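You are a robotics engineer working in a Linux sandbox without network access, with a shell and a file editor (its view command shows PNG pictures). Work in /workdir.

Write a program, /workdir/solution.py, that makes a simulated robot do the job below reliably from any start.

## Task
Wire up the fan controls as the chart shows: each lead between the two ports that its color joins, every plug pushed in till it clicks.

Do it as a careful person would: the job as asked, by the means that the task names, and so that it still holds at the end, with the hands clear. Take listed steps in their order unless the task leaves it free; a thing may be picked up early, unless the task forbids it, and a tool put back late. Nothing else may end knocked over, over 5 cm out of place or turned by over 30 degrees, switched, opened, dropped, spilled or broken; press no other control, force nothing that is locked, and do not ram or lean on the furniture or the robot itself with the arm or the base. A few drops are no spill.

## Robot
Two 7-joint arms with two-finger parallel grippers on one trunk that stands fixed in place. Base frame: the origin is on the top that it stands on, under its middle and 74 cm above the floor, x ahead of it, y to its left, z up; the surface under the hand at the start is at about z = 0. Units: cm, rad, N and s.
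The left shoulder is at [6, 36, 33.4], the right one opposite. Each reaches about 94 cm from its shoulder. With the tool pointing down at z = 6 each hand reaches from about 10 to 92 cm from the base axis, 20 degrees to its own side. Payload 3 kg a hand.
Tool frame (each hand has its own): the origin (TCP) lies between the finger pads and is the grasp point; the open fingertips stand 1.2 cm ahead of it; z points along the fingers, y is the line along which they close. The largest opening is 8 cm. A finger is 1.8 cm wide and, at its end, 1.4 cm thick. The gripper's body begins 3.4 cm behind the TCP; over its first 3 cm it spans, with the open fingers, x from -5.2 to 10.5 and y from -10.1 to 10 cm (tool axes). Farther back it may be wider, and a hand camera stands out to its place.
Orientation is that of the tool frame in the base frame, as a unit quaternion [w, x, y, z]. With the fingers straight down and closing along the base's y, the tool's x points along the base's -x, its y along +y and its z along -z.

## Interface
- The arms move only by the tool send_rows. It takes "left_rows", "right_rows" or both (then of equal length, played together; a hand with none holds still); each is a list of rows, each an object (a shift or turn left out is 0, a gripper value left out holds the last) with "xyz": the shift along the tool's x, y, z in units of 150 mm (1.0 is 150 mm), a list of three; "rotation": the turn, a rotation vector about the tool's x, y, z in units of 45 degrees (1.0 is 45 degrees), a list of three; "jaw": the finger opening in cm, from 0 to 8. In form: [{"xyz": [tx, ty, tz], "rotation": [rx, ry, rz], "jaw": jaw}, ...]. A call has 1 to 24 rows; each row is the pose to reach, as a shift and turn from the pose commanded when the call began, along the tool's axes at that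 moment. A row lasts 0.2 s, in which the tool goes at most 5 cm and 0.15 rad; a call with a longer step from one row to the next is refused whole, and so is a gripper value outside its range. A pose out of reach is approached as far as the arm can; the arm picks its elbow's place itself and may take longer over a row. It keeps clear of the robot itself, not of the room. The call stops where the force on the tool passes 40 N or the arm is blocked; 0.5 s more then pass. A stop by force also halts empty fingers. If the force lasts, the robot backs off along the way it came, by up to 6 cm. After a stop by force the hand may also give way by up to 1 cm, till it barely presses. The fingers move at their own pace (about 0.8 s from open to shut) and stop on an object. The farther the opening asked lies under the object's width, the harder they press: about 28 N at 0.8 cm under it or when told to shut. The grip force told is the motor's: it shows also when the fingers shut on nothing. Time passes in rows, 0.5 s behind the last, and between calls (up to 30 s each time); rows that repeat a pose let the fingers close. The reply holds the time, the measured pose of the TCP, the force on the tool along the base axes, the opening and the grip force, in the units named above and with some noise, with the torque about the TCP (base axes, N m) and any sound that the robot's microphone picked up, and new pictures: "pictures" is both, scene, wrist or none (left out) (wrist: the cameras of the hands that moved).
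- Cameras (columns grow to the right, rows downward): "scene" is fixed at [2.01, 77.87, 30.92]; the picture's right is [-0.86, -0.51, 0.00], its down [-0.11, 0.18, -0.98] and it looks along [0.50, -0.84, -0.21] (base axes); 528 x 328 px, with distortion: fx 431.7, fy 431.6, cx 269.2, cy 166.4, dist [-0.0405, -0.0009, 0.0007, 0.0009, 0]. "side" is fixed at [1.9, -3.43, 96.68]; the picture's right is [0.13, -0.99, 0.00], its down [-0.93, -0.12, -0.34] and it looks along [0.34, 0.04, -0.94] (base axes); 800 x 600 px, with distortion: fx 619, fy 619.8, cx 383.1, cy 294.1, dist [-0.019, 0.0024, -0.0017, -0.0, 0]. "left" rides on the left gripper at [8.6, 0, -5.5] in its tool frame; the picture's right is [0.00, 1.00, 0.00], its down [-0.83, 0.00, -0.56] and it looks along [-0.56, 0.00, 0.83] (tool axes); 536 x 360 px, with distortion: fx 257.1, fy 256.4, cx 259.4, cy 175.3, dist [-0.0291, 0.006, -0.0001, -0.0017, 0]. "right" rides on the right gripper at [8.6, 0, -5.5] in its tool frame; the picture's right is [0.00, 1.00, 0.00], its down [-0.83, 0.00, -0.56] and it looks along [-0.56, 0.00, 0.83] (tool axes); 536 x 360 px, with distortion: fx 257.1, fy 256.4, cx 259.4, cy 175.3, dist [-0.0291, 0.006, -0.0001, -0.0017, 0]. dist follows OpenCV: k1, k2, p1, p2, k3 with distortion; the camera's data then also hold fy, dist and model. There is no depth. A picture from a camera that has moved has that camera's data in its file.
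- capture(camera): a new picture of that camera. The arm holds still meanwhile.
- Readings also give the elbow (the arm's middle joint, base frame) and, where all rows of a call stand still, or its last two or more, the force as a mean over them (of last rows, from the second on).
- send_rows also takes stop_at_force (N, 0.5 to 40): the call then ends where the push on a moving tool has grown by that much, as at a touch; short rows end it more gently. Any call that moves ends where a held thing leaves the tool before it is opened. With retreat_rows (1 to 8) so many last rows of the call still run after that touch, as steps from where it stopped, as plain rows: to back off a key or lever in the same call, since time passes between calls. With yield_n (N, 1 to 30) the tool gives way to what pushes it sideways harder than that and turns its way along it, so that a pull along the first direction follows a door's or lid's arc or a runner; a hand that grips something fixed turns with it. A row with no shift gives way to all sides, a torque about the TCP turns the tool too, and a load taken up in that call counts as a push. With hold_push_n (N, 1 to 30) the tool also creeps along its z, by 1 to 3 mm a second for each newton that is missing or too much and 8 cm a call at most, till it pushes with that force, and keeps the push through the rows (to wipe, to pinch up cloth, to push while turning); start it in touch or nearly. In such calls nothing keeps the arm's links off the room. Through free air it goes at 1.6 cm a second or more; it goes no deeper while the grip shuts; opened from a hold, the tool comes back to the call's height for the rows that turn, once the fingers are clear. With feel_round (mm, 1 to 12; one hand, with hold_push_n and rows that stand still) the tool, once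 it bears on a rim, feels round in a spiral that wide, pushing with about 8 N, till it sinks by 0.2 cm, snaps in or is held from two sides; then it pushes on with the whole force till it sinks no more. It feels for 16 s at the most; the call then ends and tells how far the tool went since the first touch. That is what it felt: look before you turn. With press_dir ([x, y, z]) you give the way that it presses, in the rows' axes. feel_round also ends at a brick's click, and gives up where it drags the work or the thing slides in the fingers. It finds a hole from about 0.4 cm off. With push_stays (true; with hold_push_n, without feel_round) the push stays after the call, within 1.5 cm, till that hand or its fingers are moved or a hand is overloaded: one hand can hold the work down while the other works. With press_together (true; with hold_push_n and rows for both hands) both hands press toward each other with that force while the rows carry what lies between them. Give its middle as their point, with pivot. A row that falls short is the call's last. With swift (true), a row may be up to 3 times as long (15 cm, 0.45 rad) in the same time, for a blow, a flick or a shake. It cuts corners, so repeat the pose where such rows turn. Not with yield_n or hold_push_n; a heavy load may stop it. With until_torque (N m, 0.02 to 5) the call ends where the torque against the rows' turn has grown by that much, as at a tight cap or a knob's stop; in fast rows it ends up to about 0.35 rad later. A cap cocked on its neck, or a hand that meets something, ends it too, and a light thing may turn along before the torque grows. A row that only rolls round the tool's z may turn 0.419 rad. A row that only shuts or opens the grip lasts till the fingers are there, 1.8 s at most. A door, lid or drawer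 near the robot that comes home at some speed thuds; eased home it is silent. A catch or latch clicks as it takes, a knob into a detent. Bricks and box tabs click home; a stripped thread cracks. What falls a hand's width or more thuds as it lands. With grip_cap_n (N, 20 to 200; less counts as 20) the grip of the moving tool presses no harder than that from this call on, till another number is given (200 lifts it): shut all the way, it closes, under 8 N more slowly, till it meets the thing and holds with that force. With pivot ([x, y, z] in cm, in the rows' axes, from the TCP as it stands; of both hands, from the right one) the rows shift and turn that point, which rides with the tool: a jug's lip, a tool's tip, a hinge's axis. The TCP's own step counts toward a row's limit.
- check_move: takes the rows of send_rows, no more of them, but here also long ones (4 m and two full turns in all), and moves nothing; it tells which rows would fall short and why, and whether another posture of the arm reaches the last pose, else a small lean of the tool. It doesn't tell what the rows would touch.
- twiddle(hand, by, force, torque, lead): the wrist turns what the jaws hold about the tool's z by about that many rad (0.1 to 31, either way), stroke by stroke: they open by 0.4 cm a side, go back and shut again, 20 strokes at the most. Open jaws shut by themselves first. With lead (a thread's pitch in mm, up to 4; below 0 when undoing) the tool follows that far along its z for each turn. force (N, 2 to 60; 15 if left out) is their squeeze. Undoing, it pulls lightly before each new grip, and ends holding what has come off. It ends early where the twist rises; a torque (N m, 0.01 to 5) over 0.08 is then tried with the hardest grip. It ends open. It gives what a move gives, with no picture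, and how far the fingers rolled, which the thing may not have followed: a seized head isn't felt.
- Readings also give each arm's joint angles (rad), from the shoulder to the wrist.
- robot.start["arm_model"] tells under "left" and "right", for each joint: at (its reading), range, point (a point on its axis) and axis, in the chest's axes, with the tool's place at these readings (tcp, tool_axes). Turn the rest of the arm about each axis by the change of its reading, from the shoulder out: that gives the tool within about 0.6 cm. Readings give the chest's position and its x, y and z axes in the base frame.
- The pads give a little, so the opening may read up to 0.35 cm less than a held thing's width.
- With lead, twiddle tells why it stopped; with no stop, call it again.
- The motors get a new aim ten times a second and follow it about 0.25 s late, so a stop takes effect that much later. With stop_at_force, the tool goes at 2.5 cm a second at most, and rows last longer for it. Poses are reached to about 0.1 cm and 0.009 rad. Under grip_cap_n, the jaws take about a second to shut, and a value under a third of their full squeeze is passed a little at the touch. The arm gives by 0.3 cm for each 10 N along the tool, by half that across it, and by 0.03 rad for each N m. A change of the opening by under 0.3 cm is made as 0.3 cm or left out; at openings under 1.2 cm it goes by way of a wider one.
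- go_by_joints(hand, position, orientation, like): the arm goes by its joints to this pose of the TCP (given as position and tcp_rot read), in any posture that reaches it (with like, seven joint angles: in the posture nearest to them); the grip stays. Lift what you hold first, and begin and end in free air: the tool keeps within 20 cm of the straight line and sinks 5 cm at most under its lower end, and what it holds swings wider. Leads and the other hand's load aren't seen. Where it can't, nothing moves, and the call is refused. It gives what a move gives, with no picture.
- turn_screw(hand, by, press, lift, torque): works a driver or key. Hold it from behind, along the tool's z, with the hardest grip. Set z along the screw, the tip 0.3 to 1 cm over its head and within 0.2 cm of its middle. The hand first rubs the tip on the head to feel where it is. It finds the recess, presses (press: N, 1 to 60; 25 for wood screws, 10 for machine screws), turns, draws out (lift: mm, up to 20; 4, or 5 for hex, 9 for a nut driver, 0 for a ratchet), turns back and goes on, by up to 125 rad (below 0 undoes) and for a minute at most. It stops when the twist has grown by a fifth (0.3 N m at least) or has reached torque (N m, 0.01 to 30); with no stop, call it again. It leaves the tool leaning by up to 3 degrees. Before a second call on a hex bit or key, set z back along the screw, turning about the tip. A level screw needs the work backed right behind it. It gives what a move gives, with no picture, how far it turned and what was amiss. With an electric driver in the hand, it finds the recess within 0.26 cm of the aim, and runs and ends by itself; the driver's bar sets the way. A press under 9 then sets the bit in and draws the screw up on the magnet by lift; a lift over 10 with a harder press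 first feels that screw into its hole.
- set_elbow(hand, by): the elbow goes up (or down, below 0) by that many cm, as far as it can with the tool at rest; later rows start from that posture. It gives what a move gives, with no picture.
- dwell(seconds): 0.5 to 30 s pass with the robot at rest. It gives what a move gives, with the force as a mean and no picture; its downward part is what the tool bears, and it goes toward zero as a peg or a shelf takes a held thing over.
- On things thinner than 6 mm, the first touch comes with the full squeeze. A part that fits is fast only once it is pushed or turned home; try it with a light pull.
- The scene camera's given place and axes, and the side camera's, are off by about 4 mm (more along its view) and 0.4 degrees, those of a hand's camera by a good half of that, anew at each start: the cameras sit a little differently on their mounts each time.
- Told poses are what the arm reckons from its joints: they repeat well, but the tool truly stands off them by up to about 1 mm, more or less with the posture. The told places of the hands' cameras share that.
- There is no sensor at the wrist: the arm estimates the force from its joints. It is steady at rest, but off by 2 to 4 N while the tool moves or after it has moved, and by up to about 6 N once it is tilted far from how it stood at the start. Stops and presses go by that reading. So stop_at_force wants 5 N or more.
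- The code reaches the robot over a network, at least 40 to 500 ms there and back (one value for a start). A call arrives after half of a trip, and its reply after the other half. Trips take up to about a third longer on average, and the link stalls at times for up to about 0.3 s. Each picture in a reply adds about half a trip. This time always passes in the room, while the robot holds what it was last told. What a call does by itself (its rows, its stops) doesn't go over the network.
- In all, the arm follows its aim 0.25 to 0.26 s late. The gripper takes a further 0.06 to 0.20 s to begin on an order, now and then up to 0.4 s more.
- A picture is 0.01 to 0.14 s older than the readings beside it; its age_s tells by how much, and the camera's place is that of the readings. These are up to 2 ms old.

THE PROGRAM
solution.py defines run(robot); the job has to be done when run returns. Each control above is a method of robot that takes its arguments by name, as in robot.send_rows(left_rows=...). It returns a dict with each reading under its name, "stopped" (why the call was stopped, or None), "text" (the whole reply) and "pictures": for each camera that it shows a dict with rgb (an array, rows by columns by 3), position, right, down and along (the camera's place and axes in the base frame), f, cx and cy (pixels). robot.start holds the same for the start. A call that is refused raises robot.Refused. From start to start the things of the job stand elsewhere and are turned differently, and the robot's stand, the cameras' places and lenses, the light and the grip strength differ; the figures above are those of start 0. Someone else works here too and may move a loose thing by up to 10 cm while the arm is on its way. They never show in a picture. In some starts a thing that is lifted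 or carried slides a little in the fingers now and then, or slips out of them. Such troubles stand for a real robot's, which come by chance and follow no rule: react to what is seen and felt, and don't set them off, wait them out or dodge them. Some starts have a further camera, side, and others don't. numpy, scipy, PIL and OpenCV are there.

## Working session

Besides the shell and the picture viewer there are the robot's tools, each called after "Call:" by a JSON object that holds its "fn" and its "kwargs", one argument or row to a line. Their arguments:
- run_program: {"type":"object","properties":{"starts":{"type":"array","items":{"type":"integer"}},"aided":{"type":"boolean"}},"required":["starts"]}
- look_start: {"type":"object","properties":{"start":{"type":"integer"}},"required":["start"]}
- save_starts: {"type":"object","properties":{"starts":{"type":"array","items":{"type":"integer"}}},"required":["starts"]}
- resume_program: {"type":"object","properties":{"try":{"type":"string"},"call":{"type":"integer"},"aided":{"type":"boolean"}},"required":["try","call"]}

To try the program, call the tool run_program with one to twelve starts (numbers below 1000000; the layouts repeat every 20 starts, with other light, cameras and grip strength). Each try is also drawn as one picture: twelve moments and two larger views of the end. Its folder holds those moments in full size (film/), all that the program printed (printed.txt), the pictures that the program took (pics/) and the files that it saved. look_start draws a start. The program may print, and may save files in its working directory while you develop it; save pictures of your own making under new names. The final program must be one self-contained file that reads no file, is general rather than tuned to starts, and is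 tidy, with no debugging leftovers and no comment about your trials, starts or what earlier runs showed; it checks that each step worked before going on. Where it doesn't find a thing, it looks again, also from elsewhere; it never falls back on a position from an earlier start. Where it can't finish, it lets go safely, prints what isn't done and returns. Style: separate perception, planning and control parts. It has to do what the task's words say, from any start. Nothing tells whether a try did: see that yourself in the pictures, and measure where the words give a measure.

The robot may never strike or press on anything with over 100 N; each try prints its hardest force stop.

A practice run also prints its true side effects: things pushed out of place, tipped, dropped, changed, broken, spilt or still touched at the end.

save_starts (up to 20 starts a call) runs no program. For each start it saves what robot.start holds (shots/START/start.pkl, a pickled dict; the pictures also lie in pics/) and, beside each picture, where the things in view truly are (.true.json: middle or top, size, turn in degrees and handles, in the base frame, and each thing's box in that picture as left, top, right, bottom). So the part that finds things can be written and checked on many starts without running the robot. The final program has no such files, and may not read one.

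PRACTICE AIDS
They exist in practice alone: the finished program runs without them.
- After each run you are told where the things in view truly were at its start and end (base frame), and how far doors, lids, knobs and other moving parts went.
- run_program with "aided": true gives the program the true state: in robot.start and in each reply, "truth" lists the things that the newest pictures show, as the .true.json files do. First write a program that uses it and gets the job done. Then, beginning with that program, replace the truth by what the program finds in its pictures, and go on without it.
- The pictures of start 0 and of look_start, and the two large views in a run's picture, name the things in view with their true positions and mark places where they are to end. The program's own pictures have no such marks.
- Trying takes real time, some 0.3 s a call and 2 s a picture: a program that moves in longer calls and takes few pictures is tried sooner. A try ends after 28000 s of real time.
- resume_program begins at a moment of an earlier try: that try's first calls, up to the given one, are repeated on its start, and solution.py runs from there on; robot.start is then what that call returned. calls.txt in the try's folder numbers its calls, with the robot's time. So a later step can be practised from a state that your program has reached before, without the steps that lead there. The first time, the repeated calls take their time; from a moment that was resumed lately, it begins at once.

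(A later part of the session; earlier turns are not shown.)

```bash
cd /workdir && cat src/20_planning.py
```

```text
# ----------------------------------------------------------------------------
# Planning
#
# A pose is (x, y, z, yaw, lean). At yaw 0 and lean 0 the fingers point down and the
# camera is on the robot's side; lean tips the fingers towards the camera's side.
# ----------------------------------------------------------------------------

CAMERA = np.array([8.6, 0, -5.5])
LOOK_DOWN = rad(34)             # the lean at which the camera looks straight down
GRIP_ANGLE = rad(72)            # between the fingers and a held plug
GRIP_REAR = np.array([0.88, 0, 0.62])   # a held plug's rear end, in the tool's frame
GRIP_OPENING = 2.1
TRAVEL_HEIGHT = 26.0
TETHER = 27.0                   # how far apart the two plugs of a lead may be carried
WALLS = (72.5, -53.5)           # the table's far edge and its right edge
SIDES = {"left": 1, "right": -1}


def attitude(pose):
    """The tool's axes as columns, for one pose or many."""
    yaw, lean = pose[..., 3], pose[..., 4]
    cy, sy, cl, sl = np.cos(yaw), np.sin(yaw), np.cos(lean), np.sin(lean)
    rows = [[-cy * cl, -sy, -cy * sl], [-sy * cl, cy, -sy * sl], [sl, 0 * sl, -cl]]
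    return np.moveaxis(np.array(rows), (0, 1), (-2, -1))


def pose_with(tool_point, place, yaw, lean):
    """The pose that brings a point of the tool to that place."""
    pose = np.array([0, 0, 0, yaw, lean], float)
    pose[:3] = place - attitude(pose) @ tool_point
    return pose


def shifted(pose, shift, yaw=0.0, lean=0.0):
    return pose + np.append(shift, (yaw, lean))


def fill_in(poses, step=3.0, turn=0.11):
    """The poses with as many between them as keep the steps that short."""
    path = [np.asarray(poses[0], float)]
    for goal in poses[1:]:
        change = goal - path[-1]
        count = int(max(np.linalg.norm(change[:3]) / step, np.linalg.norm(change[3:]) / turn)) + 1
        path += list(path[-1] + np.outer(np.arange(1, count + 1) / count, change))


def yaw_for(side, yaw):
    """The same yaw within the turn that this arm's wrist can make."""
    middle = -side * rad(100)
    return middle + wrap(yaw - middle)


def nominal_hold(colour):
    axis = np.array([-np.sin(GRIP_ANGLE), 0, np.cos(GRIP_ANGLE)])
    return Plug(colour, GRIP_REAR + PLUG_HALF * axis, axis)


def grip_pose(side, plug):
    dip = np.clip(np.arcsin(-plug.axis[2]), 0, None)
    return pose_with(GRIP_REAR, plug.rear, yaw_for(side, bearing(plug.axis)),
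                     dip + GRIP_ANGLE - np.pi / 2)


def seat_pose(hold, port, yaw, tilt=0.0):
    """The pose in which the held plug is home in the port."""
    return pose_with(hold.tip, port - PIN * Z, yaw, hold.slant - tilt)


class Chain:
    """An arm's kinematics. Like the robot, it follows a path with the least joint motion."""

    def __init__(self, start, hand):
        model, chest = start["arm_model"][hand], np.array(start["chest axes"]).T
        self.side = SIDES[hand]
        self.home, self.limits = np.array(model["at"]), np.array(model["range"])
        self.points = np.array(model["point"]) @ chest.T + start["chest position"]
        self.axes = np.array([unit(chest @ axis) for axis in model["axis"]])
        self.tcp = chest @ model["tcp"] + start["chest position"]
        self.tool = chest @ np.array(model["tool_axes"]).T
        self.crosses = np.array([np.cross(np.eye(3), axis) for axis in self.axes])
        self.rest = self.solve(np.array([0, -1.1, 0, 2.5, 0, 1.8, 0]), park_pose(self.side))

    def forward(self, joints):
        """The tool's place and axes, and each joint's point and axis."""
        angles = (joints - self.home)[:, None, None]
        turns = (np.eye(3) + np.sin(angles) * self.crosses
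                 + (1 - np.cos(angles)) * self.crosses @ self.crosses)
        turn, shift, points, axes = np.eye(3), np.zeros(3), np.empty((7, 3)), np.empty((7, 3))
        for i in range(7):
            points[i], axes[i] = turn @ self.points[i] + shift, turn @ self.axes[i]
            turn = turn @ turns[i]
            shift = points[i] - turn @ self.points[i]
        return turn @ self.tcp + shift, turn @ self.tool, points, axes

    def solve(self, joints, pose):
        """The joints nearest to these that reach the pose well within their limits, or None."""
        goal = attitude(pose)
        for _ in range(8):
            tcp, tool, points, axes = self.forward(joints)
            twist = goal @ tool.T
            twist = (twist - twist.T)[(2, 0, 1), (1, 2, 0)] / 2
            error = np.concatenate([(pose[:3] - tcp) / 100, twist])
            if np.abs(error).max() < 4e-3:
                slack = np.minimum(joints - self.limits[:, 0], self.limits[:, 1] - joints)
                return joints if slack.min() > 0.07 and slack[3] > 0.08 and joints[3] > 0.7 else None
            jacobian = np.vstack([np.cross(axes, tcp - points).T / 100, axes.T])
            joints = joints + jacobian.T @ np.linalg.solve(jacobian @ jacobian.T + 1e-4 * np.eye(6), error)
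        return None

    def balls(self, joints):
        """Balls (x, y, z, radius) that cover the arm from its foot to its wrist."""
        _, _, points, axes = self.forward(joints)
        shoulder, elbow, wrist = points[0], points[3], points[5]
        back = axes[4] * np.sign(axes[4] @ (elbow - wrist))
        inner = -self.side * axes[5]
        parts = [(wrist, 5), (wrist + 8 * inner, 5), (wrist + 9 * (back + inner), 3.5),
                 (wrist + 17 * back + 5 * inner, 5), (wrist + 23 * back, 6), (wrist + 31 * back, 6),
                 (elbow + 4 * axes[3], 6.5), (elbow - 4 * axes[3], 6.5),
                 ((shoulder + points[2]) / 2, 8), (shoulder, 11), (shoulder - 15 * Z, 8),
                 (shoulder - 29 * Z, 11)]
        return np.array([(*centre, radius) for centre, radius in parts])


# Points (x, y, z, room to keep) on the hand, its camera, the box under it and the wrist.
HAND = np.vstack([
    grid((-2.2, 2.2), np.linspace(-10.1, 10.1, 9), (-3.4, -5.6, -7.8, -10), (0.25,)),
    grid((-5.2,), (-3, -1, 1, 3), (-4.65, -6.5, -8.4), (0.25,)),
    grid((9.7,), (-1.6, 0, 1.6), (-5.0,), (0.3,)), grid((11.1, 7.6), (-1.6, 0, 1.6), (-6.8,), (0.3,)),
    grid((0,), (-7, 7), (-12.5,), (3.0,)),
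    [(5, 0, -7.5, 1.5), (0, 0, -13.5, 4.8), (0, 0, -17, 4.8), (0, 0, -21, 5.2), (0, 0, -24.7, 5.3)]])


def finger_points(opening):
    sides = np.array([-1, 1])[:, None]
    return np.vstack([
        grid((-0.9, 0.9), (sides * (opening / 2 + np.array([0.1, 1.4]))).ravel(), (1.2,), (0.3,)),
        grid((-1.1, 1.1), (sides * (opening / 2 + 2.0)).ravel(), (-1.2,), (0.2,))])


class Room:
    """What the arm must keep clear of."""

    def __init__(self, balls, ports=None, chart=None, filled=()):
        self.balls, self.ports, self.chart, self.filled = balls, ports, chart, list(filled)

    def with_filled(self, port):
        return Room(self.balls, self.ports, self.chart, self.filled + [port])

    def distance(self, points):
        x, y, z = np.moveaxis(points, -1, 0)
        gaps = [z, WALLS[0] - x, y - WALLS[1], np.hypot(x, y) - 5,
                box_distance(points, (-6, -6, 0), (9, 6, 10))]
        gaps += [np.linalg.norm(points - ball[:3], axis=-1) - ball[3] for ball in self.balls
                 if box_distance(ball[:3], *self._bounds(points)) < ball[3] + 12]
        if self.chart is not None:
            gaps.append(self.chart.distance(points) - 0.5)
        if self.ports is not None:
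            gaps += self._fittings(points)
        return np.minimum.reduce(gaps)

    @staticmethod
    def _bounds(points):
        flat = points.reshape(-1, 3)
        return flat.min(axis=0), flat.max(axis=0)

    def _fittings(self, points):
        def post(centre, radius, height):
            side = np.linalg.norm(points[..., :2] - centre[:2], axis=-1) - radius
            above = points[..., 2] - height
            return np.where(np.minimum(side, above) > 0, np.hypot(side, above), np.maximum(side, above))

        left = unit(self.ports[0] - self.ports[8])
        axes = np.array([np.cross(left, Z), left, Z])
        local, ports = points @ axes.T, self.ports @ axes.T
        gaps = [box_distance(local, ports[last] - (BOX_HALF_DEPTH, reach, 9),
                             ports[first] + (BOX_HALF_DEPTH, reach, 0)) for first, last, reach in BOXES]
        motor, lamp = self.ports[8] - 7.4 * left, self.ports[9] - 6.8 * left
        gaps += [post(motor, 4.5, 4.3), post(motor, 1.0, 5.6), post(lamp, 4.2, 2.6), post(lamp, 3.0, 4.6)]
        return gaps + [post(self.ports[port], PLUG_RADIUS + 0.5, BOX_TOP + 5) for port in self.filled]

    def hand_room(self, poses, opening, hold=None):
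        """For each pose, the room left round the hand; below zero it touches something."""
        poses = np.atleast_2d(poses)
        fingers = finger_points(opening)
        parts = np.vstack([fingers, HAND] + ([np.append(hold.tip, 0.2)] if hold else []))
        points = poses[:, None, :3] + parts[:, :3] @ attitude(poses).transpose(0, 2, 1)
        points[:, :len(fingers), 2] += 0.65
        room = self.distance(points) - parts[:, 3]
        room[:, :len(fingers)] = np.where(room[:, :len(fingers)] < 0, room[:, :len(fingers)], 9)
        return room.min(axis=1)


@dataclass
class Mover:
    """An arm in a posture, for trying out paths."""
    chain: Chain
    joints: np.ndarray
    pose: np.ndarray

    def after(self, room, poses, opening=GRIP_OPENING, hold=None):
        """The arm after it has gone through the poses; None if it can't or would touch something."""
        path = fill_in([self.pose, *poses], step=2.0, turn=0.08)
        rooms = room.hand_room(path, opening, hold)
        if rooms[1:].min() < min(rooms[0] - 0.1, 0):
            return None
        joints, balls = self.joints, []
        for pose in [*path[2:-1:2], path[-1]]:
            joints = self.chain.solve(joints, pose)
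            if joints is None:
                return None
            balls.append(self.chain.balls(joints)[:8])
        balls = np.array(balls)
        if (room.distance(balls[..., :3]) - balls[..., 3]).min() < 0.5:
            return None
        return Mover(self.chain, joints, path[-1])

    def first(self, room, paths, opening=GRIP_OPENING, hold=None):
        """The first of the paths that is free, and the arm after it; else (None, None)."""
        for path in paths:
            mover = self.after(room, path, opening, hold)
            if mover:
                return path, mover
        return None, None

    def route(self, room, goal, opening=GRIP_OPENING):
        """A free way to the goal that passes over the leads, and the arm after it."""
        def raised(pose, height, lean=None):
            return np.array([*pose[:2], max(pose[2], height), pose[3], pose[4] if lean is None else lean])

        middle = np.array([40, -5 * self.chain.side, 30, (self.pose[3] + goal[3]) / 2, 0])
        up, down = raised(self.pose, TRAVEL_HEIGHT), raised(goal, TRAVEL_HEIGHT)
        paths = [[up, down, goal], [up, middle, down, goal],
                 [raised(self.pose, TRAVEL_HEIGHT, 0), middle, raised(goal, TRAVEL_HEIGHT, 0), goal],
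                 [raised(self.pose, 18), middle, raised(goal, 18), goal]]
        return self.first(room, paths, opening)


def park_pose(side):
    return np.array([26, 37 * side, 50, 0, 0], float)


def survey_poses(side):
    """From where the camera sees the whole work area, each part at least twice."""
    return [pose_with(CAMERA, (42, -17 * side, 38), rad(20) * side, LOOK_DOWN),
            pose_with(CAMERA, (35, 0, 38), 0, LOOK_DOWN - rad(6)),
            pose_with(CAMERA, (42, 20 * side, 38), 0, LOOK_DOWN)]


def search_poses(side):
    """From where the camera sees past the work area's edges and beside the chart."""
    return [pose_with(CAMERA, place, rad(yaw), rad(lean)) for place, yaw, lean in
            (((44, 36 * side, 34), -30 * side, 0), ((30, 30 * side, 36), 0, 34),
             ((26, 0, 36), -40 * side, 20), ((44, -30 * side, 34), -20 * side, 0),
             ((36, -22 * side, 34), -80 * side, 10))]


def calibration_poses(side, ports):
    """Two nearer views of the ports from other sides than the survey's."""
    middle = ports[4]
    return [pose_with(CAMERA, middle + (4, 4 * side, 30), -rad(90) * side, rad(15)),
            pose_with(CAMERA, middle + (8, -12 * side, 28), -rad(165) * side, rad(20))]


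def close_poses(grip):
    """Poses from which to look at a plug before taking it, the best first."""
    target = grip[:3] * (1, 1, 0) + max(grip[2] - 1.4, 0) * Z
    return [pose_with(CAMERA, target - back * heading(grip[3]) + height * Z, grip[3], rad(lean))
            for back, height, lean in ((1, 19, 22), (4, 19, 10), (7, 18, 0), (1, 25, 22), (9, 22, -5))]


def footprint(pose, opening, reach=0.0):
    """Points just over the ground under the fingertips."""
    sides = np.array([-1, 1])[:, None] * np.arange(opening / 2 - reach, opening / 2 + 1.55, 0.15)
    local = grid(np.arange(-1.0, 1.01, 0.2), sides.ravel(), (1.2,))
    return pose[:3] + local @ attitude(pose).T


def clutter(views, pose, opening, reach=0.0):
    """How much of other leads lies where the fingers come down, as an area."""
    points = footprint(pose, opening, reach)
    points[:, 2] = max(points[:, 2].min(), CABLE_RADIUS) + 0.05
    return 0.03 * (cable_cover(views, points) > 0.6).sum()


def hover_poses(seat):
    """Where the held plug waits before the port, and where its pin is just over it."""
    return shifted(seat, 7.5 * Z - 0.2 * heading(seat[3])), shifted(seat, (PIN + 0.4) * Z)


def retreat_paths(seat):
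    """Ways out from a seated plug: straight back first, then to either side."""
    away, left = heading(seat[3]), heading(seat[3] + np.pi / 2)
    return [[shifted(seat, back * away + rise * Z, lean=-rad(less)),
             shifted(seat, (back + 7) * away + aside * left + (rise + 9) * Z, lean=-rad(20)),
             shifted(seat, (back + 10) * away + aside * left + (rise + 18) * Z, lean=-rad(45))]
            for aside in (0, 7, -7)
            for back, rise, less in ((5, 1.6, 0), (4, 2.0, 3), (3, 2.2, 6), (2.4, 2.5, 9))]


def seat_options(side, room, hold, port, towards):
    """Free poses for seating the held plug, each with a cost, the best first.

    towards is where the lead runs to from the port; the hand should stay out of its way.
    """
    yaws = yaw_for(side, rad(np.arange(-100, 101, 10)))
    options = []
    for tilt in (0, 4, -4, 8):
        seats = np.array([seat_pose(hold, room.ports[port], yaw, rad(tilt)) for yaw in yaws])
        rooms = np.min([room.hand_room(seats + np.append(lift * Z, (0, 0)), 1.3) for lift in (0, 1.6)], axis=0)
        for seat, space in zip(seats, rooms):
            if space > 0.05:
                apart = abs(wrap(bearing(towards - room.ports[port]) - seat[3]))
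                cost = (1.2 * max(rad(75) - apart, 0) + 0.5 * abs(seat[3]) + 0.1 * abs(tilt)
                        + 0.8 * max(0.7 - space, 0))
                options.append((cost, seat))
    return sorted(options, key=lambda option: option[0])


def carry_paths(start, wait, anchor=None, by=None):
    """Ways for a lifted plug to where it waits before its port."""
    for height, back, lean in ((0, 9, 30), (3, 8, 35), (0, 5, 20), (8, 9, 35), (8, 3, 30)):
        before = shifted(wait, back * heading(wait[3]) + height * Z, lean=-rad(lean))
        if anchor is not None:
            before[:3] = within(before[:3], anchor, TETHER)
        if by is None:
            yield [before, wait]
        else:
            yield [np.array([*by[:2], start[2], *(start[3:] + before[3:]) / 2]), before, wait]


def within(point, anchor, reach):
    """The nearest point at the same height that is within reach of the anchor."""
    offset = (point - anchor) * (1, 1, 0)
    room = np.sqrt(max(reach**2 - (point[2] - anchor[2])**2, 25))
    return point - offset * max(1 - room / max(np.linalg.norm(offset), 1e-6), 0)


def lift_paths(grip, anchor=None):
    """Ways up from the grip, to where the camera sees the held plug before the table."""
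    back = -heading(grip[3])
    for height, lean in ((10, 15), (10, -5), (15, 15), (6, -15)):
        top = np.array([*(grip[:3] + 2 * back + height * Z), grip[3], rad(lean)])
        if anchor is not None:
            top[:3] = within(top[:3], anchor, TETHER)
        yield [shifted(grip, 0.5 * back + 3.5 * Z), top]


def rising_paths(pose):
    """Ways up from the table: straight up first."""
    return [[shifted(pose, 3 * Z), shifted(pose, 10 * Z + shift)]
            for shift in (0 * X, -4 * X, 4 * X, 4 * Y, -4 * Y)]


def settle_seat(mover, room, hold, port, yaw):
    """The seat pose near that yaw for the plug as it is now held, or None."""
    for tilt, turn in product((0, 3, -3, 6, -6, 9), (0, 10, -10)):
        seat = seat_pose(hold, room.ports[port], yaw + rad(turn), rad(tilt))
        if mover.after(room, [shifted(seat, 5 * Z), seat], 1.3):
            return seat
    return None


def plan_seating(mover, room, hold, port, towards, anchor=None, by=None):
    """The cost, the way to the port and the seat pose for a held plug; None if there is none."""
    for cost, seat in seat_options(mover.chain.side, room, hold, port, towards)[:10]:
        wait, hover = hover_poses(seat)
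        path, there = mover.first(room, carry_paths(mover.pose, wait, anchor, by), 1.3, hold)
        seated = there and there.after(room, [hover, seat], 1.3)
        if seated and seated.first(room, retreat_paths(seat)[:4])[0]:
            return cost, path, seat
    return None


@dataclass
class Scene:
    """What is known of the work."""
    ports: np.ndarray
    wiring: tuple               # the colour that belongs in each port
    chart: Chart
    filled: set = field(default_factory=set)
    plugs: list = field(default_factory=list)       # the loose ones
    views: list = field(default_factory=list)
    tried: list = field(default_factory=list)       # (kind of step, colour, place)

    def ports_of(self, colour):
        return [port for port, wanted in enumerate(self.wiring) if wanted == colour]

    def anchor(self, colour):
        """Where the lead leaves its seated plug, if it has one."""
        for port in self.ports_of(colour):
            if port in self.filled:
                return self.ports[port] + (2 * PLUG_HALF + BOOT) * Z
        return None

    def mate(self, plug):
        return next((other for other in self.plugs
                     if other.colour == plug.colour and other is not plug), None)

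    def failures(self, kind, plug):
        """How often this kind of step was tried on the plug and left it where it lies."""
        return sum(entry[:2] == (kind, plug.colour) and np.linalg.norm(entry[2] - plug.centre) < 1.5
                   for entry in self.tried)

    def delay(self, plug):
        """A cost that puts the leads in order: the one begun, those on top, those near the row."""
        if self.anchor(plug.colour) is not None:
            return -4.0
        mate = self.mate(plug)
        if mate is None:
            return 3.0
        ahead = (plug.centre[0] + mate.centre[0]) / 2 - self.ports[:-1, 0].mean()
        return 0.15 * ahead + 2.5 * (not shows_whole(self.views, plug, mate))


@dataclass
class Move:
    """Take a plug to a port, or, with no port, push it to where it can be taken."""
    cost: float
    hand: str
    plug: Plug
    port: int = None
    towards: np.ndarray = None  # where the lead's other end will be
    by: np.ndarray = None       # a point to carry the plug past, which lays the other end there
    stroke: list = None         # the poses of a push


def pick_room(room, plug):
    """The room left round a hand that takes this plug."""
    grip = grip_pose(1, plug)
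    return room.hand_room([grip, shifted(grip, 3.5 * Z)], GRIP_OPENING).min()


def landings(scene, room, plug, port):
    """Where the lead's other plug may be laid while this one goes to the port.

    Yields a cost, the other plug's place and the point, if any, to carry this one past.
    """
    mate, target = scene.mate(plug), scene.ports[port] * (1, 1, 0)
    if mate is None:
        yield 2.0, plug.centre - 30 * plug.axis, None
        return
    start = mate.centre * (1, 1, 0)
    after = room.with_filled(port)
    onward = bearing(scene.ports[sum(scene.ports_of(plug.colour)) - port] - target)
    options = [(within(start, target, 25.5), None)]
    for ahead in (38, 41, 44):
        aside = np.sqrt(24**2 - (ahead - target[0])**2) * np.sign(start[1] - target[1])
        place = np.array([ahead, target[1] + aside, 0])
        drag = place - start
        if np.linalg.norm(drag) > 3 and unit(drag) @ unit((plug.centre - start) * (1, 1, 0)) > 0.85:
            options.append((place, place + 32 * unit(drag)))
    for place, by in options:
        away = unit(place - target)
        axis = away if by is None else unit(away + unit(place - by))
        space = pick_room(after, Plug(plug.colour, place + PLUG_RADIUS * Z, axis))
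        bent = max(22 - np.linalg.norm(place - target), 0) + 4 * (1 - away @ mate.axis)
        twist = abs(bearing(away) - 2 * onward)     # too much of it coils the finished lead
        yield (0.25 * bent + np.clip(0.4 - 0.6 * space, 0, 1.2) + 0.3 * (by is not None)
               + 1.5 * max(twist - rad(150), 0)), place, by


def shuts_out(scene, room, port):
    """Whether a plug in this port would leave no way into another empty port."""
    hold, after = nominal_hold(""), room.with_filled(port)
    return any(not seat_options(1, after, hold, other, scene.ports[port])
               for other in range(len(scene.ports)) if other != port and other not in scene.filled
               and np.linalg.norm(scene.ports[other] - scene.ports[port]) < 25)


def seating_moves(scene, room, plug, blocked):
    anchor = scene.anchor(plug.colour)
    cost = (3 * clutter(scene.views, grip_pose(1, plug), GRIP_OPENING, 0.3)
            + 1.5 * scene.failures("take", plug))
    for port in set(scene.ports_of(plug.colour)) - scene.filled - blocked:
        if anchor is not None:
            yield Move(cost, "", plug, port, anchor)
            continue
        for extra, place, by in landings(scene, room, plug, port):
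            yield Move(cost + extra, "", plug, port, place, by)


def pushing_moves(scene, room, plug):
    """Pushes with shut fingers that bring the plug to where it can be taken."""
    if plug.centre[2] > 2.2:
        return
    level = unit(plug.axis * (1, 1, 0))
    others = [colour for colour in COLOURS if colour != plug.colour]
    for sense, length in product((-1, 1), (2.5, 4, 6, 8, 11)):
        way = sense * np.cross(Z, level)
        moved = Plug(plug.colour, plug.centre + length * way, plug.axis)
        space = pick_room(room, moved)
        if space < 0.15:
            continue
        swept = (plug.centre * (1, 1, 0) + CABLE_RADIUS * Z
                 + grid(np.arange(-1.4, 1.5, 0.4), np.arange(0.7, length + 2.6, 0.2)) @ [level, way])
        piled = 0.08 * (cable_cover(scene.views, swept, others) > 0.6).sum()
        spare = pick_room(room, Plug(plug.colour, moved.centre - 1.2 * way, plug.axis))
        for flip, lean in product((0, np.pi), (-12, 0, 15)):
            yaw = bearing(way) + flip
            tip = plug.centre * (1, 1, 0) - 0.3 * level - (PLUG_RADIUS + 1.15) * way
            start = pose_with(np.array([0, 0, 1.2]), tip + (0.9 * abs(np.sin(rad(lean))) + 0.08) * Z,
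                              yaw, rad(lean))
            stroke = [start, shifted(start, (length + 0.25) * way)]
            tight = room.hand_room(fill_in([shifted(start, 5 * Z), *stroke]), 0).min()
            if tight > 0:
                yield Move(2.0 + 2 * piled + 0.05 * length + 0.8 * (spare < 0.15) + 0.01 * abs(lean)
                           + 3 * clutter(scene.views, start, 0) + 2.0 * scene.failures("push", plug),
                           "", plug, stroke=stroke)


def plan_taking(mover, room, plug):
    """The pose to look at the plug from, and the arm holding it; (None, None) if it can't."""
    grip = grip_pose(mover.chain.side, plug)
    for look in close_poses(grip):
        _, there = mover.route(room, look)
        holding = there and there.after(room, [shifted(grip, 3.5 * Z), grip])
        if holding:
            return look, holding
    return None, None


def stroke_for(side, stroke):
    return [np.array([*pose[:3], yaw_for(side, pose[3]), pose[4]]) for pose in stroke]


def is_feasible(scene, move, mover, room):
    if move.stroke:
        stroke = stroke_for(mover.chain.side, move.stroke)
        _, there = mover.route(room, shifted(stroke[0], 8 * Z), 0)
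        return bool(there and there.after(room, stroke, 0))
    _, holding = plan_taking(mover, room, move.plug)
    anchor = scene.anchor(move.plug.colour)
    lifted = holding and holding.first(room, lift_paths(holding.pose, anchor), 1.3)[1]
    return bool(lifted and plan_seating(lifted, room, nominal_hold(move.plug.colour), move.port,
                                        move.towards, anchor, move.by))


def choose_move(scene, arms):
    """The cheapest move that an arm can make. arms: hand -> (Mover, Room), the ready one first."""
    room = Room([], scene.ports, scene.chart, scene.filled)
    blocked = {port for port in range(len(scene.ports))
               if port not in scene.filled and shuts_out(scene, room, port)}
    moves = []
    for plug in scene.plugs:
        takes, options = scene.failures("take", plug), []
        free = pick_room(room, plug) > 0
        if free and takes < 4:
            options += seating_moves(scene, room, plug, blocked)
        crowded = not free or takes or clutter(scene.views, grip_pose(1, plug), GRIP_OPENING, 0.3)
        if crowded and scene.failures("push", plug) < 3:
            options += sorted(pushing_moves(scene, room, plug), key=lambda move: move.cost)[:8]
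        delay = scene.delay(plug) + 4 * bool(blocked & set(scene.ports_of(plug.colour)))
        moves += [replace(move, cost=move.cost + delay) for move in options]
    for move in sorted(moves, key=lambda move: move.cost):
        yaw = wrap(move.stroke[0][3] if move.stroke else bearing(move.plug.axis))
        for hand in sorted(arms, key=lambda hand: rad(25) < SIDES[hand] * yaw):
            if is_feasible(scene, move, *arms[hand]):
                move.hand = hand
                return move
    return None
```

```bash
cd /workdir && cat src/30_control.py
```

```text
# ----------------------------------------------------------------------------
# Control
# ----------------------------------------------------------------------------

GUARD = 12                      # the push at which a careful move stops
# Where to try for a hole, along the fingers and across them.
SEARCH = ((0, 0), (0.18, 0), (-0.18, 0), (0, 0.18), (0, -0.18), (0.38, 0), (-0.38, 0))


class Setback(Exception):
    """A step didn't work; the job goes on from a fresh look."""


class Arm:
    """One arm, with its gripper and its camera."""

    def __init__(self, job, hand):
        self.job, self.hand, self.side = job, hand, SIDES[hand]
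        self.chain = Chain(job.readings, hand)
        self.mount = self.tint = None

    def read(self, name):
        return np.array(self.job.readings[f"{self.hand}_{name}"], float)

    @property
    def axes(self):
        return Rotation.from_quat(np.roll(self.read("tcp_rot"), -1)).as_matrix()

    @property
    def pose(self):
        axes = self.axes
        yaw = yaw_for(self.side, bearing(axes[:, 1]) - np.pi / 2)
        return np.array([*self.read("position"), yaw, np.arctan2(axes[2, 0], -axes[2, 2])])

    @property
    def mover(self):
        return Mover(self.chain, self.read("joint angles"), self.pose)

    def send(self, rows, **options):
        self.job.note(self.job.robot.send_rows(**{f"{self.hand}_rows": rows}, **options))
        return self.job.readings["stopped"]

    def rows_to(self, poses):
        position, axes = self.read("position"), self.axes
        return [{"xyz": list((pose[:3] - position) @ axes / 15),
                 "rotation": list(Rotation.from_matrix(axes.T @ attitude(pose)).as_rotvec() / rad(45))}
                for pose in poses]

    def follow(self, poses, opening=None, step=4.0, turn=0.11, **options):
        """Go through the poses in free air."""
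        path = fill_in([self.pose, *poses], step, turn)[1:]
        for first in range(0, len(path), 22):
            part = path[first:first + 22]
            rows = self.rows_to(part)
            if opening is not None:
                rows[0]["jaw"] = opening
            stopped = self.send(rows, **options)
            error = self.pose - part[-1]
            if stopped or np.linalg.norm(error[:3]) > 0.6 or np.abs(wrap(error[3:])).max() > 0.04:
                raise Setback(f"the {self.hand} arm was held up: {stopped or 'it fell short'}")

    def creep(self, poses, step=2.0, force=GUARD):
        """Go slowly through the poses, and stop at a touch."""
        self.follow(poses, step=step, turn=0.08, stop_at_force=force)

    def feel(self, pose, step=0.4):
        """Go slowly to the pose, or till the hand touches something twice."""
        for _ in range(2):
            try:
                return self.creep([pose], step, 8)
            except Setback:
                pass

    def nudge(self, shift, count=2):
        """Shift the commanded pose, whatever the hand bears on."""
        return self.send([{"xyz": list(shift @ self.axes / 15)}] * count)

    def set_jaw(self, opening):
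        self.send([{"jaw": opening}])
        return float(self.read("width"))

    def look(self):
        picture = self.job.robot.capture(camera=self.hand)["pictures"][self.hand]
        view = View(picture, self.read("position"), self.axes, float(self.read("width")), self.tint)
        if self.mount is not None:
            view.remount(self.mount)
        return view


class Job:
    def __init__(self, robot):
        self.robot, self.readings = robot, robot.start
        self.arms = {hand: Arm(self, hand) for hand in SIDES}
        self.arm = self.arms["left"]
        self.cameras = [np.append(picture["position"], 9) for name, picture
                        in robot.start["pictures"].items() if name not in SIDES]
        self.scene = None
        self.sounds = ""

    def note(self, reply):
        self.readings = reply
        self.sounds += str(reply.get("heard") or "")

    def room(self, arm=None, parked=False):
        """What this arm must keep clear of, the other one being where it is or parked."""
        other = next(each for each in self.arms.values() if each is not (arm or self.arm))
        joints = other.chain.rest if parked else other.read("joint angles")
        tcp, tool, _, _ = other.chain.forward(joints)
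        hand = [np.append(tcp + tool @ point, 7) for point in ((0, -6, -5), (0, 6, -5), (6, 0, -6), (0, 0, -22))]
        balls = [*self.cameras, *other.chain.balls(joints), *hand]
        scene = self.scene
        return Room(balls, scene.ports, scene.chart, scene.filled) if scene else Room(balls)

    def travel(self, goal, opening=None):
        width = opening if opening is not None else float(self.arm.read("width"))
        path, _ = self.arm.mover.route(self.room(), goal, width)
        if path is None:
            raise Setback(f"the {self.arm.hand} arm finds no free way")
        self.arm.follow(path, opening)

    def park(self, arm):
        """Take the arm out of the other's way, into the same posture each time."""
        ups = [np.array([*arm.pose[:2], max(arm.pose[2], height), *arm.pose[3:]]) for height in (36, 30)]
        path, _ = arm.mover.first(self.room(arm), [[up] for up in ups], 8)
        arm.follow(path or ups[-1:], 8)
        goal = park_pose(arm.side)
        self.note(self.robot.go_by_joints(
            hand=arm.hand, position=list(goal[:3]), like=list(arm.chain.rest),
            orientation=list(np.roll(Rotation.from_matrix(attitude(goal)).as_quat(), 1))))

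    def use(self, hand):
        if self.arm.hand != hand:
            self.park(self.arm)
            self.arm = self.arms[hand]

    def views_from(self, poses, opening=8):
        views = []
        for pose in sorted(poses, key=lambda pose: pose[1], reverse=self.arm.pose[1] > 0):
            if self.arm.mover.route(self.room(), pose)[0]:
                self.travel(pose, opening)
                views.append(self.arm.look())
        return views

    def get_ready(self):
        """Find the ports and the chart, read the chart and get to know both cameras."""
        for arm in self.arms.values():
            self.park(arm)
        views = self.views_from(survey_poses(self.arm.side))
        ports, chart = find_ports(views), find_chart(views)
        if ports is None or chart is None:
            views += self.views_from(search_poses(self.arm.side))
            ports, chart = find_ports(views), find_chart(views)
        if ports is None or chart is None:
            raise Setback("the ports or the chart can't be found")
        self.scene = Scene(ports, (), chart)
        self.learn_camera(views)
        self.scene.wiring = self.read_wiring()
        self.use("right")
        self.learn_camera(self.views_from(survey_poses(self.arm.side)))

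    def learn_camera(self, views):
        arm, scene = self.arm, self.scene
        arm.tint = np.median([view.table_tint for view in views], axis=0)
        views = views + self.views_from(calibration_poses(arm.side, scene.ports))
        arm.mount, scene.ports = calibrate(views, scene.ports)

    def read_wiring(self):
        chart = self.scene.chart
        for back, aside, height, lean in ((9, 0, 38, 0), (14, 3, 38, -8), (6, -3, 42, 5), (18, 0, 34, -18)):
            place = chart.foot + (-back, aside, height)
            for view in self.views_from([pose_with(CAMERA, place, 0, rad(lean))]):
                wiring = read_chart(view, find_chart([view], chart) or chart)
                if wiring:
                    return wiring
        raise Setback("the chart can't be read")

    def survey(self, thorough=False):
        """Look at the whole work: the chart, the seated plugs and the loose ones."""
        scene, side = self.scene, self.arm.side
        views = self.views_from(survey_poses(side) + (search_poses(side) if thorough else []))
        if not views:
            self.park(self.arm)
            views = self.views_from(survey_poses(side))
        scene.chart = find_chart(views, scene.chart) or find_chart(views) or scene.chart
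        for view in views:
            view.hide(scene.chart.corners())
        scene.filled = {port for port in scene.filled
                        if shows_plug(views, scene.wiring[port], scene.ports[port])}
        scene.views, scene.plugs = views, []
        for colour in COLOURS:
            ports = scene.ports_of(colour)
            seats = [scene.ports[port] + PLUG_HALF * Z for port in ports if port in scene.filled]
            if len(seats) < 2:
                scene.plugs += find_plugs(views, colour, seats)[:2 - len(seats)]

    def take(self, plug):
        """Look at the plug from close by and grip it. Returns how it is held."""
        arm, room = self.arm, self.room()
        look, _ = plan_taking(arm.mover, room, plug)
        if look is None:
            raise Setback("the plug is out of reach")
        self.travel(look, GRIP_OPENING)
        views = [arm.look()]
        plug = self.refind(views + self.scene.views, views, plug)
        above = shifted(grip_pose(arm.side, plug), 3.5 * Z)
        if not arm.mover.after(room, [above]):
            raise Setback("there is no room over the plug")
        arm.creep([above])
        views.append(arm.look())
        plug = self.refind(views, views[1:], plug)
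        grip = grip_pose(arm.side, plug)
        if room.hand_room(grip, GRIP_OPENING)[0] < -0.25:
            raise Setback("there is no room round the plug")
        arm.creep([shifted(grip, 2.2 * Z)])
        arm.feel(grip)
        if arm.pose[2] > grip[2] + 0.5:
            raise Setback("the fingers came down on something")
        width = arm.set_jaw(0)
        if not 1.0 < width < 1.4:
            raise Setback(f"the fingers shut at {width:.2f} cm, which is not the plug")
        return Plug(plug.colour, (plug.centre - arm.read("position")) @ arm.axes * (1, 0, 1),
                    unit(plug.axis @ arm.axes * (1, 0, 1)))

    def refind(self, views, fresh, plug):
        found = fit_plug(views, plug)
        if fit_plug(fresh, found, rounds=(0.0,)).match < 0.55:
            raise Setback("the plug is no longer where it was")
        return settled(found)

    def connect(self, move):
        """Take the plug, carry it to its port and push it home; if that fails, lay it back."""
        arm, room, scene = self.arm, self.room(), self.scene
        hold = self.take(move.plug)
        anchor, trail = scene.anchor(hold.colour), [arm.pose]
        lift, lifted = arm.mover.first(room, lift_paths(arm.pose, anchor), 1.3)
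        plan = lift and (plan_seating(lifted, room, hold, move.port, move.towards, anchor, move.by)
                         or plan_seating(lifted, room, hold, move.port, move.towards, anchor))
        if not plan:
            raise Setback("the plug can't be brought to its port as it is held")
        _, path, seat = plan
        try:
            for pose in lift + path:
                arm.creep([pose])
                trail.append(pose)
            hold = self.look_at_hold(hold, move.port)
            self.push_home(hold, move.port, seat[3])
        except Setback:
            if 1.0 < arm.read("width") < 1.4:
                self.lay_back(hold, trail)
            raise
        scene.filled.add(move.port)

    def look_at_hold(self, hold, port):
        """See how the plug now sits in the fingers, and where just the port's hole is."""
        arm, ports = self.arm, self.scene.ports
        views = [arm.look()]
        hole = find_hole(views[0], ports[port])
        if hole is not None:
            ports[port] = hole
        arm.creep([shifted(arm.pose, 2.2 * heading(arm.pose[3]) + 0.7 * Z)])
        hold = find_held(views + [arm.look()], hold)
        if not 1.0 < arm.read("width") < 1.4:
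            raise Setback("the plug has slipped out")
        return hold

    def push_home(self, hold, port, yaw):
        arm = self.arm
        seat = settle_seat(arm.mover, self.room(), hold, port, yaw)
        if seat is None:
            raise Setback("the plug has turned too far in the fingers")
        ahead, left = heading(seat[3]), heading(seat[3] + np.pi / 2)
        self.sounds = ""
        arm.creep([shifted(seat, 5 * Z)])
        for along, aside in SEARCH:
            arm.creep([hover_poses(shifted(seat, along * ahead + aside * left))[1]], step=0.5)
            if self.press(seat[2]):
                return
            arm.follow([shifted(arm.pose, 0.6 * Z)])
        raise Setback("the plug didn't click")

    def press(self, home):
        """Push down in small steps till the click, then ease off. False if there is none."""
        arm = self.arm
        free, touch, push = arm.read("force")[2], None, 0.0
        while "snap" not in self.sounds:
            stopped = arm.nudge(-0.15 * Z)
            height, push = arm.pose[2] - home, arm.read("force")[2] - free
            beside = touch is not None and push > 9 and height > max(touch - 0.06, 0.4)
            if stopped or beside or push > 33 or height < -0.7:
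                break
            if touch is None and push > 2.5:
                touch = height
        clicked = "snap" in self.sounds
        if clicked:
            arm.nudge(-0.12 * Z)
        arm.nudge(0.018 * max(arm.read("force")[2] - free, 0) * Z)
        return clicked

    def lay_back(self, hold, trail):
        """Carry the held plug back the way it came, down to where it lay."""
        arm = self.arm
        back = trail[:0:-1]
        if back and arm.pose[2] < back[0][2] - 1 and arm.pose[4] > rad(45):
            back.insert(0, shifted(arm.pose, 4 * Z))
        try:
            arm.creep(back + [shifted(trail[0], 2 * Z)])
            arm.feel(shifted(trail[0], 0.3 * Z))
        except Setback:
            pass

    def push(self, move):
        """Push a plug sideways with the shut fingertips."""
        arm = self.arm
        start, end = stroke_for(arm.side, move.stroke)
        self.travel(shifted(start, 8 * Z), 0)
        arm.creep([shifted(start, 2 * Z)], step=1.0)
        arm.feel(start)
        end[2] = arm.pose[2]
        if end[2] > start[2] + 0.5:
            raise Setback("the fingers came down on something")
        arm.feel(end, step=0.5)
        arm.creep([shifted(arm.pose, 0.5 * unit(start[:3] - end[:3]) + 0.3 * Z)])

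    def let_go(self):
        """Open the fingers if they hold something and draw the hand clear; back up where it snags."""
        arm, room = self.arm, self.room()
        if 0.2 < arm.read("width") < 1.9:
            arm.set_jaw(2.4)
        start, opening = arm.pose, float(arm.read("width"))
        if start[2] > 20:
            return
        paths = (retreat_paths(start) if start[4] > rad(45) else []) + rising_paths(start)
        paths = [path for path in paths if arm.mover.after(room, path, opening)] or paths[-1:]
        for path in paths[::max(len(paths) // 4, 1)]:
            try:
                return arm.creep(path)
            except Setback:
                arm.feel(path[0], step=1.0)
        arm.creep(paths[0], force=30)

    def next_move(self):
        arms = {self.arm.hand: (self.arm.mover, self.room())}
        for hand, arm in self.arms.items():
            arms.setdefault(hand, (arm.mover, self.room(arm, parked=True)))
        return choose_move(self.scene, arms)

    def step(self, idle):
        """Look at the work and make one move. False if there is none to make."""
        scene = self.scene
        self.survey(thorough=idle)
        if self.done:
            return True
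        move = self.next_move()
        if move is None:
            self.use("left" if self.arm.hand == "right" else "right")
            return False
        self.use(move.hand)
        scene.tried.append(("push" if move.stroke else "take", move.plug.colour, move.plug.centre))
        try:
            self.push(move) if move.stroke else self.connect(move)
        finally:
            self.let_go()
        return True

    @property
    def done(self):
        return self.scene is not None and len(self.scene.filled) == len(PORT_NAMES)

    def work(self):
        self.get_ready()
        idle = 0
        for _ in range(50):
            checking = self.done
            try:
                idle = 0 if self.step(idle > 0) else idle + 1
            except (Setback, self.robot.Refused) as setback:
                print(f"Trying again: {setback}")
            if idle > 2 or (checking and self.done):
                return


def run(robot):
    job = Job(robot)
    try:
        job.work()
    except (Setback, robot.Refused) as problem:
        print(f"Stopped: {problem}")
    try:
        job.let_go()
        job.park(job.arm)
    except (Setback, robot.Refused) as problem:
        print(f"The arm isn't parked: {problem}")
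    filled = job.scene.filled if job.scene else set()
    missing = [name for port, name in enumerate(PORT_NAMES) if port not in filled]
    print("Not plugged in: " + ", ".join(missing) if missing else "All five leads are plugged in.")
```

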